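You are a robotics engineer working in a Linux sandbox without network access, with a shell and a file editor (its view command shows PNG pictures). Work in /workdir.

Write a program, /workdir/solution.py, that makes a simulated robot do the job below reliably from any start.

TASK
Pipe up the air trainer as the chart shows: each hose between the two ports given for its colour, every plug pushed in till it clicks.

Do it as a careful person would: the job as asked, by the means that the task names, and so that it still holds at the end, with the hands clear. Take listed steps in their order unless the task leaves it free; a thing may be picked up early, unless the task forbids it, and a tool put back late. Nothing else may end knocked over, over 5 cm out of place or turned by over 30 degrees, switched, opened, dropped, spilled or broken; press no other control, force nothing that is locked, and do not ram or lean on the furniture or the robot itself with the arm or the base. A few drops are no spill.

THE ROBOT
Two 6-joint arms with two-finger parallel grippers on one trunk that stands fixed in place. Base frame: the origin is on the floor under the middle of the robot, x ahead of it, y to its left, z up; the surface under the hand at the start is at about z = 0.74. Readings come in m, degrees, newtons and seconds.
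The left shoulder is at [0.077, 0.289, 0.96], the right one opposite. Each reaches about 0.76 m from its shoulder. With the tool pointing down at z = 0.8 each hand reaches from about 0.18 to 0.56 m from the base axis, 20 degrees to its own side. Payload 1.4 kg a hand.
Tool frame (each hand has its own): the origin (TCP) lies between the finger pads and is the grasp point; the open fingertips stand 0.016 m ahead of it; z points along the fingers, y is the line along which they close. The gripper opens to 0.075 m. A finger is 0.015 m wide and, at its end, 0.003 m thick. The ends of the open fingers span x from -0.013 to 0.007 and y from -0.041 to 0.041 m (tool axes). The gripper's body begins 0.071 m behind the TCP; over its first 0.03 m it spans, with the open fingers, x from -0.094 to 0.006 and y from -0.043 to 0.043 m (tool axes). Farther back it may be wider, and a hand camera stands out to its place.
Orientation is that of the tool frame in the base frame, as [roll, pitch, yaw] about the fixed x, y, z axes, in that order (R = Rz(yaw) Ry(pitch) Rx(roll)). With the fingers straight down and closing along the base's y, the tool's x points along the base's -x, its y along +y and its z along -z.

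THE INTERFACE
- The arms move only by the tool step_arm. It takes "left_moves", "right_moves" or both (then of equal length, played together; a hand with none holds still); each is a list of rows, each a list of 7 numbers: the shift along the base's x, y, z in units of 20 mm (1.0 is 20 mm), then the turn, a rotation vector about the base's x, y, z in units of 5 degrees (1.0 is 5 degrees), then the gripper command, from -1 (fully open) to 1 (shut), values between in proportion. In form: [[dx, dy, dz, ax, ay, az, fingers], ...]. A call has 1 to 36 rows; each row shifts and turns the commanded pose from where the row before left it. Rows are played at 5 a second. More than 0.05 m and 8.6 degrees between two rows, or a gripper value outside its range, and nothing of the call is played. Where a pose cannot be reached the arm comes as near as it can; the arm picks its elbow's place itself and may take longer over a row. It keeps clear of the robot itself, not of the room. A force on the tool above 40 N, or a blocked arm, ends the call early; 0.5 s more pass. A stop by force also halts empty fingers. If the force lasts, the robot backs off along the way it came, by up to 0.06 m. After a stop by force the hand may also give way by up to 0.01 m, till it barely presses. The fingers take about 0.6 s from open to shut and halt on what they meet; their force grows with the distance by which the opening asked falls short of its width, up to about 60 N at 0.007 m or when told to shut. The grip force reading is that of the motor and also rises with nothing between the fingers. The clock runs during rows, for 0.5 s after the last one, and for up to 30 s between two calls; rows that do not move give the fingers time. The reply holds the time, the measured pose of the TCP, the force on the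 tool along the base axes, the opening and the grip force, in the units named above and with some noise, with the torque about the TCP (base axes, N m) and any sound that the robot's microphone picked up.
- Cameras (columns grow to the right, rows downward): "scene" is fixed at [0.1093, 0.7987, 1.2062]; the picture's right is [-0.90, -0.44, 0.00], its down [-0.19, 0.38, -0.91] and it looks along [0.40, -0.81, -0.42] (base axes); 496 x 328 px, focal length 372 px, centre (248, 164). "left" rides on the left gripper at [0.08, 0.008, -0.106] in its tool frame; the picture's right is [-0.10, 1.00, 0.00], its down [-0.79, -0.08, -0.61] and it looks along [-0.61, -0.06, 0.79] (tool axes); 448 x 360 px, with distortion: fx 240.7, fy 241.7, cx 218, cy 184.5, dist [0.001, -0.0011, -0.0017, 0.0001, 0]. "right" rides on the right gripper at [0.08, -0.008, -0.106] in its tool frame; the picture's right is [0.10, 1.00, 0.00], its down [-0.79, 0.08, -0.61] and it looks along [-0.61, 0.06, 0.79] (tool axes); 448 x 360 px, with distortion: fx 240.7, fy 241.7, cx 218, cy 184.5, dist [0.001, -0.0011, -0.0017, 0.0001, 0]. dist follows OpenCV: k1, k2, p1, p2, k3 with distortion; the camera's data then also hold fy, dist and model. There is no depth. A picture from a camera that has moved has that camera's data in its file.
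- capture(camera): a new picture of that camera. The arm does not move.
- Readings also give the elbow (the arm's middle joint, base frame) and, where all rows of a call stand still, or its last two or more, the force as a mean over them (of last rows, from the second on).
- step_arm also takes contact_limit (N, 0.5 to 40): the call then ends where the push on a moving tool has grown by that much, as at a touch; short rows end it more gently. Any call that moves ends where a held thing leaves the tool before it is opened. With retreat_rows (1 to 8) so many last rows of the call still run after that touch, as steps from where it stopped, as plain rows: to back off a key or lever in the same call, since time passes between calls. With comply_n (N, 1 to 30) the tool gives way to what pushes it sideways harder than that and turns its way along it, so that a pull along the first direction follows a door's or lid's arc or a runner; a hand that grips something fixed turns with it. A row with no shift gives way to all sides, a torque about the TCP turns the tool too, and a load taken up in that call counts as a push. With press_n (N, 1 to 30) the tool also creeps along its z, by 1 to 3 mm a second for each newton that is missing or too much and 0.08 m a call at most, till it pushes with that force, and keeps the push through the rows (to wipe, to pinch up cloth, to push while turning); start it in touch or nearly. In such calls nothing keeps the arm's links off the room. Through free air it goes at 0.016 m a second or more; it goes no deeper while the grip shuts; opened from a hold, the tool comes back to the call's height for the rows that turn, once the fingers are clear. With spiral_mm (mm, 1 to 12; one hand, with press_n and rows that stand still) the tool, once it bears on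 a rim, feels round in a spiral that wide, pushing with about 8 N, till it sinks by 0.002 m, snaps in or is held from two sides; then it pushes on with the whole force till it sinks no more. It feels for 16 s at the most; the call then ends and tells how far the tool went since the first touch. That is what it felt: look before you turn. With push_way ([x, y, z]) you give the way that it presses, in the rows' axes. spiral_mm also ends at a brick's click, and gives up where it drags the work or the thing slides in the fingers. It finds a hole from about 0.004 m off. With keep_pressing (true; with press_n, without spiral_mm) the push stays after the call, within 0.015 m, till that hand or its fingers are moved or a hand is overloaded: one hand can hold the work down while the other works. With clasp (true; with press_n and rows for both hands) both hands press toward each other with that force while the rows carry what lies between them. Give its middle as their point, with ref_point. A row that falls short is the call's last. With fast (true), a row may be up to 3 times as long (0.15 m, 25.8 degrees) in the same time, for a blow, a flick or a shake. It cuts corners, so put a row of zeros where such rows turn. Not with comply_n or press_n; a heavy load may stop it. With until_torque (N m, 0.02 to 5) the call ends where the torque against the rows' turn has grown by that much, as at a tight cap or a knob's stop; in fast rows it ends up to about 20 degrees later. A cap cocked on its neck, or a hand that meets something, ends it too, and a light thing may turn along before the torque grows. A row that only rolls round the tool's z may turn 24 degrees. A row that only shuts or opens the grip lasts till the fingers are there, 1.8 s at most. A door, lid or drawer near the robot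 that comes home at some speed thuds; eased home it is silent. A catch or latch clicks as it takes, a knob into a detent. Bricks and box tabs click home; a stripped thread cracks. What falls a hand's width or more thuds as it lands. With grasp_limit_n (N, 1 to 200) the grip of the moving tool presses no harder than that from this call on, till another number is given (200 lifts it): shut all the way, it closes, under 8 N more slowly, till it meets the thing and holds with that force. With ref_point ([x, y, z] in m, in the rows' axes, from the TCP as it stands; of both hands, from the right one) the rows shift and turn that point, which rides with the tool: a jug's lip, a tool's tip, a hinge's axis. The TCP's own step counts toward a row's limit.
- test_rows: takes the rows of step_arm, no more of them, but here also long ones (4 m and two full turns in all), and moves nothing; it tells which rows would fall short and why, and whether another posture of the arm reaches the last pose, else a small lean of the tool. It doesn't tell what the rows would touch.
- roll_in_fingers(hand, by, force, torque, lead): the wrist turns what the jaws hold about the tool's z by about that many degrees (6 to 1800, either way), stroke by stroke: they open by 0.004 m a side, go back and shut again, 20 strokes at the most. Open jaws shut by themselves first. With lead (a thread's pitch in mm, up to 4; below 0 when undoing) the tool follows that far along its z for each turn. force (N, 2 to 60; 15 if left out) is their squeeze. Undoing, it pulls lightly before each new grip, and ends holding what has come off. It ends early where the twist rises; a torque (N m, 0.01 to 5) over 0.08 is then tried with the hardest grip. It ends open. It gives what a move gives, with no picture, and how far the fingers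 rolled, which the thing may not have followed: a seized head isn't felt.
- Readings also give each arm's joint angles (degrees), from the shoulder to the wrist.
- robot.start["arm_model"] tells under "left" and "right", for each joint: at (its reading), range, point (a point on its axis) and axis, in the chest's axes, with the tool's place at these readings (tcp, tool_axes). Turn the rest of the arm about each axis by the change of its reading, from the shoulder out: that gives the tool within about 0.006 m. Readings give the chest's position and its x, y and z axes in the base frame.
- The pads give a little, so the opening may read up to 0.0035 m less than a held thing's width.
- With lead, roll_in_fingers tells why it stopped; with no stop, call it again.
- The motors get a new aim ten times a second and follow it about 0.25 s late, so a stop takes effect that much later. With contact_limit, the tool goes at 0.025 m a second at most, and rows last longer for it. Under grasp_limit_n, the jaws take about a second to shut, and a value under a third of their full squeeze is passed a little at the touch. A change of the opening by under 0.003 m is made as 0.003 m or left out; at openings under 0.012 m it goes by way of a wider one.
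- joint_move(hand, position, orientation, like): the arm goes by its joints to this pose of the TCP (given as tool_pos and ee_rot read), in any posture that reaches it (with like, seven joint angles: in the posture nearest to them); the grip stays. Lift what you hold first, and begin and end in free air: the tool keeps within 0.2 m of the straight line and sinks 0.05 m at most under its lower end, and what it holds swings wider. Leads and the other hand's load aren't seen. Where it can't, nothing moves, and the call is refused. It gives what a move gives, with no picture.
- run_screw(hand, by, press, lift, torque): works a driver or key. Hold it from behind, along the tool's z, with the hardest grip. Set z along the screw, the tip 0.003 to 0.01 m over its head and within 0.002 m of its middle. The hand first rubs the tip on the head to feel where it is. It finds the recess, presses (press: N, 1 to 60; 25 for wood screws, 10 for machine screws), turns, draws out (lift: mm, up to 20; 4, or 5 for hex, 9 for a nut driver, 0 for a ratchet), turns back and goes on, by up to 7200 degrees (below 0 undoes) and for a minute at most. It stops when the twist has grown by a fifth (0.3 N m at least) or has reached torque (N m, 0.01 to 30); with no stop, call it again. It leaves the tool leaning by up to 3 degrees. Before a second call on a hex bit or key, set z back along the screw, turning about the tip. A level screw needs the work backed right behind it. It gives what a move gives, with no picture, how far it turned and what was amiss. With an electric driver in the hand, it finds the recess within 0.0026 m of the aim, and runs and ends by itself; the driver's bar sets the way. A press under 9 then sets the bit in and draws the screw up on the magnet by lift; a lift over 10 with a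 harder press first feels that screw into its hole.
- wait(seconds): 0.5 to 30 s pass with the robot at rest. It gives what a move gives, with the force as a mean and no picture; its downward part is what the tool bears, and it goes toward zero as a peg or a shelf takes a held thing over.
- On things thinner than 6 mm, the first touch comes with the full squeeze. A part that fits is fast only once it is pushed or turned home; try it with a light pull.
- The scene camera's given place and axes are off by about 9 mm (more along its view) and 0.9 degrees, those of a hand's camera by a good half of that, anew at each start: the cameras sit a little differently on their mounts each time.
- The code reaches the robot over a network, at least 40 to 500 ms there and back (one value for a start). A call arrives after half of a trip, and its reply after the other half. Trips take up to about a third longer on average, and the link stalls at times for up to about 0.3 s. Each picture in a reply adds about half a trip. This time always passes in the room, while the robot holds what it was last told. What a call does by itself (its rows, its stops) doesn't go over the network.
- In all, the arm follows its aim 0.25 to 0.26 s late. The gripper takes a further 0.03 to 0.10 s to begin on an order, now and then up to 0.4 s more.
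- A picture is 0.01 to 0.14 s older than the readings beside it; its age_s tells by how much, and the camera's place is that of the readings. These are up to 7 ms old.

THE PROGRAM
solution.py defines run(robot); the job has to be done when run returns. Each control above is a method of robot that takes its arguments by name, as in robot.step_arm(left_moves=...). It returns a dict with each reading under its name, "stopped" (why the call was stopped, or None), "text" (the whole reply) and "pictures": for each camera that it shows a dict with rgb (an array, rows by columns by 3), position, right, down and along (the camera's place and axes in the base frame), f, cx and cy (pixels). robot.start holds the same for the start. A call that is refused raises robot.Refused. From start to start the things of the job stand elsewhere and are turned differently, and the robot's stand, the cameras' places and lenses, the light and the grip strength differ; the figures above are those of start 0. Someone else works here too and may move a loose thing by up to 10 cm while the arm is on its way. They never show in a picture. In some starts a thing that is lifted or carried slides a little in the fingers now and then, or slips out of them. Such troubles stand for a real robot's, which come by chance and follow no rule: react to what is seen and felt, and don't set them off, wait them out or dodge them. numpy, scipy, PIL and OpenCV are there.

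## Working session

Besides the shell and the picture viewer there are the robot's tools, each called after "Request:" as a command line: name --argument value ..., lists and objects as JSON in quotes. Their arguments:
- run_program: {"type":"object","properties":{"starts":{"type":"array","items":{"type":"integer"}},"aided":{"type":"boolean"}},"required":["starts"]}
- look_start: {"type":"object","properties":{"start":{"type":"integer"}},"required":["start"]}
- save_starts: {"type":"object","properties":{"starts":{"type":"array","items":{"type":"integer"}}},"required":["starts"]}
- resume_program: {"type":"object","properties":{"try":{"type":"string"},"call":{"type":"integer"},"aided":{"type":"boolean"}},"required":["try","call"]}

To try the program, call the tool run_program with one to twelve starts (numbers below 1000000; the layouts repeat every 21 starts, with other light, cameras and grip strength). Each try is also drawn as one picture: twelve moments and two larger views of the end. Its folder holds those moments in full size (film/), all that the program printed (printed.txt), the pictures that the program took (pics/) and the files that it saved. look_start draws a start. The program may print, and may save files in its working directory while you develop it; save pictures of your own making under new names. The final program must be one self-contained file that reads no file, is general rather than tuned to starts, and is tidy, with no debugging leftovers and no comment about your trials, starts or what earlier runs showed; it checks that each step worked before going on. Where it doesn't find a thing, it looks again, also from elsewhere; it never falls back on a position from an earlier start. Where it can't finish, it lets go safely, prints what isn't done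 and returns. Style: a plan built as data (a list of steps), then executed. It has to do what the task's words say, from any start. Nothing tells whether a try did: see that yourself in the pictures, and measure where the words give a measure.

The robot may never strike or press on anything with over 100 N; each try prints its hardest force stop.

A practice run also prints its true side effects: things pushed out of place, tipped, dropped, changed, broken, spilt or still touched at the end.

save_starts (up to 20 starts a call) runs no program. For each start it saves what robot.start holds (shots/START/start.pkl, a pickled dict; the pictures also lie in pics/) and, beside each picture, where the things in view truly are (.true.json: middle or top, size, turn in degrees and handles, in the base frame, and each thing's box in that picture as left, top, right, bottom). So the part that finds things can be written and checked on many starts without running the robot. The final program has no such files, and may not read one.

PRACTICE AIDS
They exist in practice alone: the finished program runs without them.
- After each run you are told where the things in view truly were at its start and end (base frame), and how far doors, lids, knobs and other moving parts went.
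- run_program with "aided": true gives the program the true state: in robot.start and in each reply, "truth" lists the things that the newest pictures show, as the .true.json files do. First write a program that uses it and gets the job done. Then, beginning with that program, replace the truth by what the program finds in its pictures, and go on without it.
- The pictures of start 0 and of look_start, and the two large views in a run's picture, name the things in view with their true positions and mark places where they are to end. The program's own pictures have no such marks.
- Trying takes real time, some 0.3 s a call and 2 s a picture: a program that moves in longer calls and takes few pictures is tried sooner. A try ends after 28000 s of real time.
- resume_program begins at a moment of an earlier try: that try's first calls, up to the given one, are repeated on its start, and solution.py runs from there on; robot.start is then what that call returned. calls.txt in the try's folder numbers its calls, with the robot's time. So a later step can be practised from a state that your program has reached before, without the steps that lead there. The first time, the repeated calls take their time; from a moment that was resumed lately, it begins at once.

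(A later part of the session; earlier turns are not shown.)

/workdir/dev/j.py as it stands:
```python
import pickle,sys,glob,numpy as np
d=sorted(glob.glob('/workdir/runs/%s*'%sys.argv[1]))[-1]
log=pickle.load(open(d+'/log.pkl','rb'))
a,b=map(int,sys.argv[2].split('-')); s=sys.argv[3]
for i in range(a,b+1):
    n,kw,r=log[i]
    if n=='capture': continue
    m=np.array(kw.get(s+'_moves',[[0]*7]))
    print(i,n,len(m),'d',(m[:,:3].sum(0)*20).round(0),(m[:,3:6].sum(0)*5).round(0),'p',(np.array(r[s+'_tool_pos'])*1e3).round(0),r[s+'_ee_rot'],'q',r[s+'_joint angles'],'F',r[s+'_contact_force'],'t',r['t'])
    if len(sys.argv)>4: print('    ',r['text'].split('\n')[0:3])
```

```bash
cd /workdir && sed -n '/^99 .*press_home/,/^128 /p' runs/020_start5/trace.txt | grep -v "sight" | cut -c1-230 | head -50; python3 dev/j.py 020_start5 100-128 left; grep -v "^ *$" runs/020_start5/printed.txt | head -30
```

```text
99 181s > press_home red main valve PILOT
106 191s < straddle [left red main valve PILOT] = P(582 18 792 az0 el0) R(544 -119 894 t1 a63 g13.6) <580 20 817 t1> <542 -116 895 t1>
107 193s < close_on [left red] = None L(582 18 816 t0 a25 g13.1) R(544 -119 894 t1 a63 g13.6) <580 20 817 t1> <542 -116 895 t1>
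108 195s      push [572.1, 25.7, 819.2] F [-5.9, 3.1, 12.2] <580 20 817 t2> <541 -116 895 t1>
109 196s      push [573.9, 25.0, 822.9] F [5.4, -1.1, 5.9] <579 20 817 t2> <541 -116 895 t1>
109 196s < push [left] = None L(579 19 814 t2 a25 g12.9) R(544 -119 894 t1 a63 g13.6) <579 20 817 t2> <541 -116 895 t1>
110 199s      push [568.7, 26.5, 815.0] F [-1.6, 2.0, 18.9] <579 21 817 t2> <541 -116 895 t1>
111 201s      push [573.1, 25.3, 821.8] F [-8.4, 6.0, 4.6] <579 21 817 t3> <542 -116 895 t1>
111 201s < push [left] = None L(578 19 813 t2 a25 g12.9) R(545 -119 894 t1 a63 g13.6) <579 21 817 t3> <542 -116 895 t1>
112 203s    ! play ['heard: snap'] 
112 203s      push [576.1, 22.3, 814.3] F [-1.6, 2.0, 15.6] <580 20 812 t1> <541 -116 895 t1>
113 205s    ! play [] stopped in row 3 (left hand): the force on the tool passed its limit at 40 N (the readings are from after the stop); the commanded pose is now the mea
113 205s      push [585.2, 19.6, 822.7] F [-16.2, 10.1, -0.2] <580 20 812 t1> <542 -116 895 t1>
113 205s < push [left] = None L(590 14 813 t1 a25 g12.9) R(544 -119 894 t1 a63 g13.6) <580 20 812 t1> <542 -116 895 t1>
114 206s    ! play [] stopped in row 1 (left hand): the force on the tool passed its limit at 40 N (the readings are from after the stop); the commanded pose is now the mea
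114 206s X press_home a pose is out of reach R(544 -120 894 t1 a63 g13.6) <580 20 812 t1> <542 -116 895 t1>
114 206s > press_home red main valve PILOT
114 206s X press_home a pose is out of reach R(544 -120 894 t1 a63 g13.6) <580 20 812 t1> <542 -116 895 t1>
114 206s > press_home red main valve PILOT
114 206s X press_home a pose is out of reach R(544 -120 894 t1 a63 g13.6) <580 20 812 t1> <542 -116 895 t1>
114 206s > press_home red main valve PILOT
114 206s X press_home a pose is out of reach R(544 -120 894 t1 a63 g13.6) <580 20 812 t1> <542 -116 895 t1>
114 206s > press_home red main valve PILOT
114 206s X press_home a pose is out of reach R(544 -120 894 t1 a63 g13.6) <580 20 812 t1> <542 -116 895 t1>
114 206s > put_down
118 218s < put_down  = None  <580 20 812 t1> <494 -47 765 t90>
118 218s > fetch blue
118 218s > pick_up blue
125 230s      touch_down [529.9, 466.3, 769.7] F [9.5, 3.0, -0.9] <520 458 747 t90> <539 405 747 t90>
126 232s      touch_down [532.9, 466.7, 769.6] F [-11.7, -4.0, 1.0] <520 458 747 t90> <539 405 747 t90>
127 233s      touch_down [532.2, 466.6, 767.1] F [-2.9, -1.2, 0.0] <520 458 747 t90> <539 405 747 t90>
127 233s X pick_up the fingers met something above the table  <520 458 747 t90> <539 405 747 t90>
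127 233s X fetch the fingers met something above the table  <520 458 747 t90> <539 405 747 t90>
127 233s > fetch blue
127 233s > pick_up blue
134 244s      touch_down [541.2, 410.6, 752.7] F [0.1, -0.1, 2.5] <520 458 747 t90> <539 405 747 t90>
135 246s < close_on [left blue] = None L(542 411 746 t90 a99 g12.9) <520 458 747 t90> <538 408 747 t90>
137 256s < pick_up  = None L(435 436 1245 t100 a99 g12.9) <439 393 872 t7> <434 427 1249 t100>
137 256s < fetch  = None L(435 436 1245 t100 a99 g12.9) <439 393 872 t7> <434 427 1249 t100>
137 256s > hand_over blue
138 263s > take_hanging right blue
151 281s < at_rest [right blue] =  L(422 27 1248 t100 a99 g12.9) <376 -35 873 t3> <421 15 1250 t100>
155 287s < at_rest [right blue] =  L(422 27 1248 t100 a99 g12.9) <376 -35 873 t3> <421 15 1250 t100>
155 287s   hose [375.7, -34.5, 992.7] [6.0, 6.0, 0.0]
155 287s < side_grasp [right] = [P(380 -34 848 az-177 el3) P(373 -41 883 az53 el56)] L(422 27 1248 t100 a99 g12.9) <376 -35 873 t3> <421 15 1250 t100>
160 294s < at_rest [right blue] =  L(422 27 1248 t100 a99 g12.9) <376 -35 873 t3> <421 15 1250 t100>
162 298s < close_on [right blue] = None L(422 27 1248 t100 a99 g12.9) R(377 -34 872 t3 a54 g13.6) <376 -34 873 t3> <421 14 1250 t100>
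163 298s < take_hanging  = None L(422 27 1248 t100 a99 g12.9) R(377 -34 873 t3 a54 g13.6) <376 -34 873 t3> <421 14 1250 t100>
163 298s > let_hang right left blue
167 313s < let_hang  = None R(422 7 1242 t93 a54 g13.6) <420 10 1241 t93> <344 20 885 t18>
100 step_arm 11 d [ 4. -7.  8.] [26. 25.  1.] p [572.   2. 845.] [173.5, 29.5, 127.0] q [30.3, 63.5, 0.0, 40.9, 45.8, 85.1, -19.7] F [-10.4, 7.0, -1.5] t 184.4
101 step_arm 2 d [ 5. -1. -4.] [ 1. -1.  1.] p [573.   2. 840.] [173.4, 28.3, 127.2] q [30.4, 66.2, 0.0, 36.5, 48.5, 85.8, -19.7] F [-11.9, 7.5, -0.7] t 185.6
102 step_arm 2 d [ 4. -1.  1.] [-0. -1.  1.] p [574.   4. 837.] [172.9, 27.9, 127.7] q [30.4, 66.6, 0.0, 36.4, 48.5, 86.6, -19.3] F [7.5, -4.4, 1.0] t 186.9
104 step_arm 2 d [ 8. -2.  6.] [-1. -1. -0.] p [583.   2. 844.] [172.1, 29.7, 127.6] q [30.1, 67.5, 0.0, 33.8, 48.3, 86.6, -19.2] F [7.2, -3.8, 0.0] t 188.9
105 step_arm 2 d [-2.  1. -0.] [ 0.  1. -0.] p [583.   3. 844.] [172.6, 29.3, 127.8] q [30.0, 68.3, 0.0, 31.9, 49.9, 86.4, -19.3] F [4.9, -1.6, 0.5] t 190.2
106 step_arm 2 d [-1. -1. -1.] [ 0.  0. -0.] p [578.   4. 838.] [173.2, 28.1, 127.9] q [30.1, 68.3, 0.0, 32.9, 50.2, 86.3, -19.3] F [11.8, -7.1, -0.9] t 191.4
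107 step_arm 3 d [0. 0. 0.] [0. 0. 0.] p [579.   4. 838.] [172.8, 28.3, 127.8] q [30.1, 68.0, 0.0, 33.4, 49.7, 86.5, -19.4] F [12.4, -6.5, -0.5] t 193.0
108 step_arm 7 d [-34.  21. -35.] [4. 8. 0.] p [574.   7. 831.] [173.8, 28.0, 128.1] q [29.9, 66.2, 0.0, 38.5, 47.0, 85.7, -19.4] F [-5.9, 3.1, 12.2] t 195.2
109 step_arm 2 d [ 26. -16.  23.] [-4. -8. -0.] p [576.   6. 835.] [172.8, 29.6, 127.7] q [30.0, 63.6, 0.0, 43.1, 43.2, 85.9, -19.4] F [5.4, -1.1, 5.9] t 196.5
110 step_arm 9 d [-43.  24. -35.] [ 6. 12.  0.] p [570.   7. 827.] [174.2, 28.0, 128.2] q [29.9, 65.1, 0.0, 41.5, 45.2, 85.3, -19.3] F [-1.6, 2.0, 18.9] t 199.1
111 step_arm 3 d [ 39. -24.  31.] [ -6. -12.  -0.] p [575.   6. 834.] [172.7, 30.0, 127.6] q [30.0, 62.7, 0.0, 45.1, 41.7, 85.9, -19.4] F [-8.4, 6.0, 4.6] t 200.6
112 step_arm 10 d [-33.  19. -28.] [ 7. 13.  0.] p [578.   3. 826.] [174.1, 26.9, 128.2] q [30.1, 72.8, 0.0, 26.2, 53.8, 85.9, -19.3] F [-1.6, 2.0, 15.6] t 203.4
113 step_arm 3 d [ 40. -23.  27.] [ -5. -10.  -0.] p [587.   0. 835.] [172.7, 28.7, 127.7] q [30.0, 73.7, 0.0, 22.9, 54.0, 86.4, -19.5] F [-16.2, 10.1, -0.2] t 205.1
114 step_arm 3 d [0. 0. 0.] [0. 0. 0.] p [582.   3. 823.] [173.4, 27.1, 128.0] q [30.1, 74.6, 0.0, 23.4, 54.4, 86.4, -19.5] F [-9.9, 6.2, -7.4] t 206.2
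115 step_arm 1 d [0 0 0] [0 0 0] p [586.   1. 829.] [168.9, 26.5, 119.3] q [30.6, 74.1, 0.0, 23.3, 54.2, 87.0, -26.6] F [-28.1, 11.1, -5.4] t 212.1
116 step_arm 1 d [0 0 0] [0 0 0] p [585.   2. 829.] [172.4, 27.8, 127.3] q [30.1, 74.1, 0.0, 23.3, 54.0, 86.8, -19.9] F [-26.6, 15.5, -4.7] t 213.9
117 step_arm 1 d [0 0 0] [0 0 0] p [585.   2. 829.] [172.4, 27.8, 127.3] q [30.1, 74.2, 0.0, 23.2, 54.0, 86.8, -19.9] F [-26.0, 14.8, -4.4] t 215.7
118 step_arm 1 d [0 0 0] [0 0 0] p [585.   2. 829.] [172.5, 27.9, 127.3] q [30.1, 74.2, 0.0, 23.3, 54.0, 86.8, -19.9] F [-27.0, 15.0, -4.3] t 218.0
119 step_arm 5 d [  2.  -0. 153.] [-9. -9. -1.] p [584.   4. 978.] [170.1, 39.9, 125.6] q [29.0, 55.4, 0.0, 30.2, 53.9, 83.3, -19.4] F [10.0, -5.4, 0.9] t 219.9
120 step_arm 16 d [ -58.  452. -170.] [-3. 35. 65.] p [530. 452. 816.] [175.6, 6.5, -167.1] q [-16.3, 64.2, 0.0, 43.1, 66.0, 94.0, -3.4] F [-10.7, -2.0, 0.1] t 223.9
122 step_arm 5 d [ -4.  12. -38.] [-1.  2.  2.] p [528. 464. 782.] [175.8, 4.6, -165.3] q [-17.7, 70.1, 0.0, 39.6, 65.5, 94.0, -3.0] F [-2.7, -1.2, 1.9] t 226.4
123 step_arm 2 d [-3.  1. -4.] [-0. -0.  0.] p [522. 465. 772.] [175.9, 3.4, -164.9] q [-18.0, 70.4, 0.0, 41.1, 64.8, 93.9, -3.0] F [12.7, 3.7, -2.2] t 227.8
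124 step_arm 2 d [ 4. -0.  5.] [ 0. -1. -0.] p [524. 465. 777.] [176.0, 4.5, -164.9] q [-18.0, 69.3, 0.0, 42.1, 63.9, 93.8, -2.9] F [8.3, 2.8, -2.0] t 229.0
125 step_arm 6 d [  0.   0. -23.] [0. 0. 0.] p [525. 465. 774.] [175.9, 4.6, -164.9] q [-18.0, 69.6, 0.0, 42.2, 63.4, 93.8, -2.9] F [9.5, 3.0, -0.9] t 230.5
126 step_arm 6 d [  0.   0. -20.] [0. 0. 0.] p [528. 466. 774.] [175.9, 5.2, -165.0] q [-17.9, 69.7, 0.0, 42.0, 63.0, 93.9, -2.9] F [-11.7, -4.0, 1.0] t 232.0
127 step_arm 6 d [  0.   0. -20.] [0. 0. 0.] p [527. 465. 772.] [175.9, 5.2, -164.9] q [-18.0, 69.7, 0.0, 42.6, 62.4, 93.8, -2.9] F [-2.9, -1.2, 0.0] t 233.1
128 step_arm 6 d [  4.  -2. 200.] [  8. -20.  -0.] p [531. 461. 971.] [174.0, 26.2, -165.9] q [-17.1, 37.3, 0.0, 58.6, 57.6, 94.7, -2.7] F [8.9, 2.8, 1.0] t 235.2
a pose is out of reach
a pose is out of reach
a pose is out of reach
a pose is out of reach
a pose is out of reach
the fingers met something above the table
the blue plug is not held ready
a pose is out of reach
a pose is out of reach
a pose is out of reach
an arm was stopped on its way
an arm was stopped on its way
an arm was stopped on its way
755 1309s real 4851
```

```bash
cd /workdir && sed -n '/^712 /,$p' runs/020_start5/trace.txt | grep -v "sight" | cut -c1-230 | tail -32; python3 dev/j.py 020_start5 745-755 left
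```

```text
740 1277s < push [left] = None L(582 18 811 t1 a31 g13.3) <580 20 812 t1> <512 9 765 t90>
741 1277s < tip_offset [left main valve PILOT] = [-0.5, 0.9, -15.3] L(582 18 811 t1 a31 g13.3) <580 20 812 t1> <512 9 765 t90>
742 1281s      push [584.6, 17.7, 834.4] F [-15.4, 7.4, -15.2] <580 20 812 t1> <512 9 765 t90>
743 1282s      push [582.6, 18.9, 829.2] F [-12.6, 6.1, 0.1] <580 20 812 t2> <512 9 765 t90>
743 1282s < push [left] = None L(583 19 812 t1 a31 g13.3) <580 20 812 t2> <512 9 765 t90>
744 1282s < tip_offset [left main valve PILOT] = [-0.5, 1.0, -15.2] L(582 19 811 t1 a31 g13.3) <580 20 812 t2> <512 9 765 t90>
745 1286s      push [584.6, 17.3, 835.4] F [11.7, -6.2, -13.5] <580 20 812 t1> <512 9 765 t90>
746 1287s      push [582.5, 19.1, 829.7] F [-1.3, 0.8, -0.5] <580 19 812 t2> <512 9 765 t90>
746 1287s < push [left] = None L(582 19 812 t1 a31 g13.3) <580 19 812 t2> <512 9 765 t90>
747 1287s < tip_offset [left main valve PILOT] = [-0.5, 0.9, -15.1] L(582 19 812 t1 a31 g13.3) <580 19 812 t2> <512 9 765 t90>
748 1291s    ! play ['heard: pop'] 
748 1291s      push [620.7, -5.4, 875.7] F [12.2, -7.2, -2.1] <621 -6 857 t10> <506 42 765 t90>
749 1293s      push [601.9, 2.4, 875.8] F [-2.7, 1.6, 4.5] <577 16 827 t5> <509 59 765 t90>
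749 1293s < push [left] = None L(603 2 858 t4 a31 g13.1) <577 16 827 t5> <509 59 765 t90>
750 1293s < tip_offset [left main valve PILOT] = [21.7, -17.1, 32.1] L(603 2 858 t4 a31 g13.1) <572 18 832 t6> <509 59 765 t90>
750 1293s < pull_out [left main valve PILOT] = None L(603 2 858 t4 a31 g13.1) <572 18 832 t6> <509 59 765 t90>
750 1293s < unplug  = None L(603 2 858 t4 a31 g13.1) <572 18 832 t6> <509 59 765 t90>
750 1293s < fetch  = None L(603 2 858 t4 a31 g13.1) <572 18 832 t6> <509 59 765 t90>
750 1293s > hand_over red
752 1302s    ! play [] stopped in row 21 (left hand): the force on the tool passed its limit at 40 N (the readings are from after the stop); the commanded pose is now the me
752 1302s X hand_over an arm was stopped on its way L(532 -9 916 t28 a31 g13.1) <532 -7 913 t27> <518 55 765 t90>
752 1302s > hand_over red
753 1305s    ! play [] stopped in row 9 (left hand): the force on the tool passed its limit at 40 N (the readings are from after the stop); the commanded pose is now the mea
753 1305s X hand_over an arm was stopped on its way L(524 -4 914 t31 a31 g13.1) <524 -2 912 t31> <518 55 765 t90>
753 1305s > hand_over red
754 1307s    ! play [] stopped in row 8 (left hand): the force on the tool passed its limit at 40 N (the readings are from after the stop); the commanded pose is now the mea
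754 1307s X hand_over an arm was stopped on its way L(520 0 912 t35 a31 g13.1) <520 2 910 t35> <518 55 765 t90>
754 1307s > hand_over red
755 1309s    ! play [] stopped in row 7 (left hand): the force on the tool passed its limit at 40 N (the readings are from after the stop); the commanded pose is now the mea
755 1309s X hand_over an arm was stopped on its way L(516 3 910 t37 a31 g13.1) <517 5 908 t38> <518 55 765 t90>
755 1309s limit
755 1309s real 4851
745 step_arm 10 d [ 43. -25.  58.] [ -8. -14.  -1.] p [586.   0. 849.] [169.8, 34.0, 117.2] q [29.1, 60.5, 0.0, 47.7, 37.5, 81.0, -27.7] F [11.7, -6.2, -13.5] t 1285.8
746 step_arm 4 d [-42.  26. -57.] [ 8. 14.  1.] p [584.   2. 843.] [171.4, 32.6, 118.2] q [29.0, 62.6, 0.0, 44.3, 40.7, 80.6, -27.5] F [-1.3, 0.8, -0.5] t 1287.4
748 step_arm 11 d [ 48. -28.  68.] [ -9. -16.  -1.] p [620. -21. 894.] [161.4, 44.3, 110.9] q [28.9, 58.8, 0.0, 46.8, 28.0, 79.5, -28.0] F [12.2, -7.2, -2.1] t 1291.2
749 step_arm 4 d [-40.  21. -32.] [ 9. 16.  1.] p [603. -14. 891.] [169.3, 36.5, 116.5] q [29.2, 71.8, 0.0, 17.1, 54.5, 79.8, -27.4] F [-2.7, 1.6, 4.5] t 1292.8
751 step_arm 3 d [ 8. -7. 40.] [-7. -6. -0.] p [578.  -5. 870.] [175.6, 35.9, 119.3] q [28.4, 60.0, 0.0, 43.7, 42.7, 75.7, -26.5] F [12.5, -6.8, 0.0] t 1297.3
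752 step_arm 36 d [-202.  -21.  246.] [ 12. -89. -49.] p [522. -26. 952.] [140.1, 27.5, 70.9] q [36.6, 31.1, 0.0, 84.0, 18.3, 81.7, -58.8] F [-2.5, 4.2, -12.9] t 1302.2
753 step_arm 29 d [-136.   -3.  225.] [ -6. -65. -33.] p [512. -22. 950.] [137.3, 23.2, 65.8] q [37.3, 28.2, 0.0, 89.9, 14.8, 82.6, -64.6] F [-0.5, 3.6, -13.0] t 1304.7
754 step_arm 27 d [-126.   -8.  226.] [ -9. -60. -31.] p [507. -17. 948.] [134.9, 19.9, 62.3] q [37.6, 26.0, 0.0, 94.9, 11.1, 83.4, -68.7] F [1.8, 1.7, -13.6] t 1307.0
755 step_arm 25 d [-121.  -13.  228.] [-10. -56. -29.] p [502. -14. 946.] [133.6, 17.4, 60.4] q [38.1, 24.6, 0.0, 98.2, 8.6, 84.4, -71.5] F [3.4, 1.4, -15.4] t 1309.1
```

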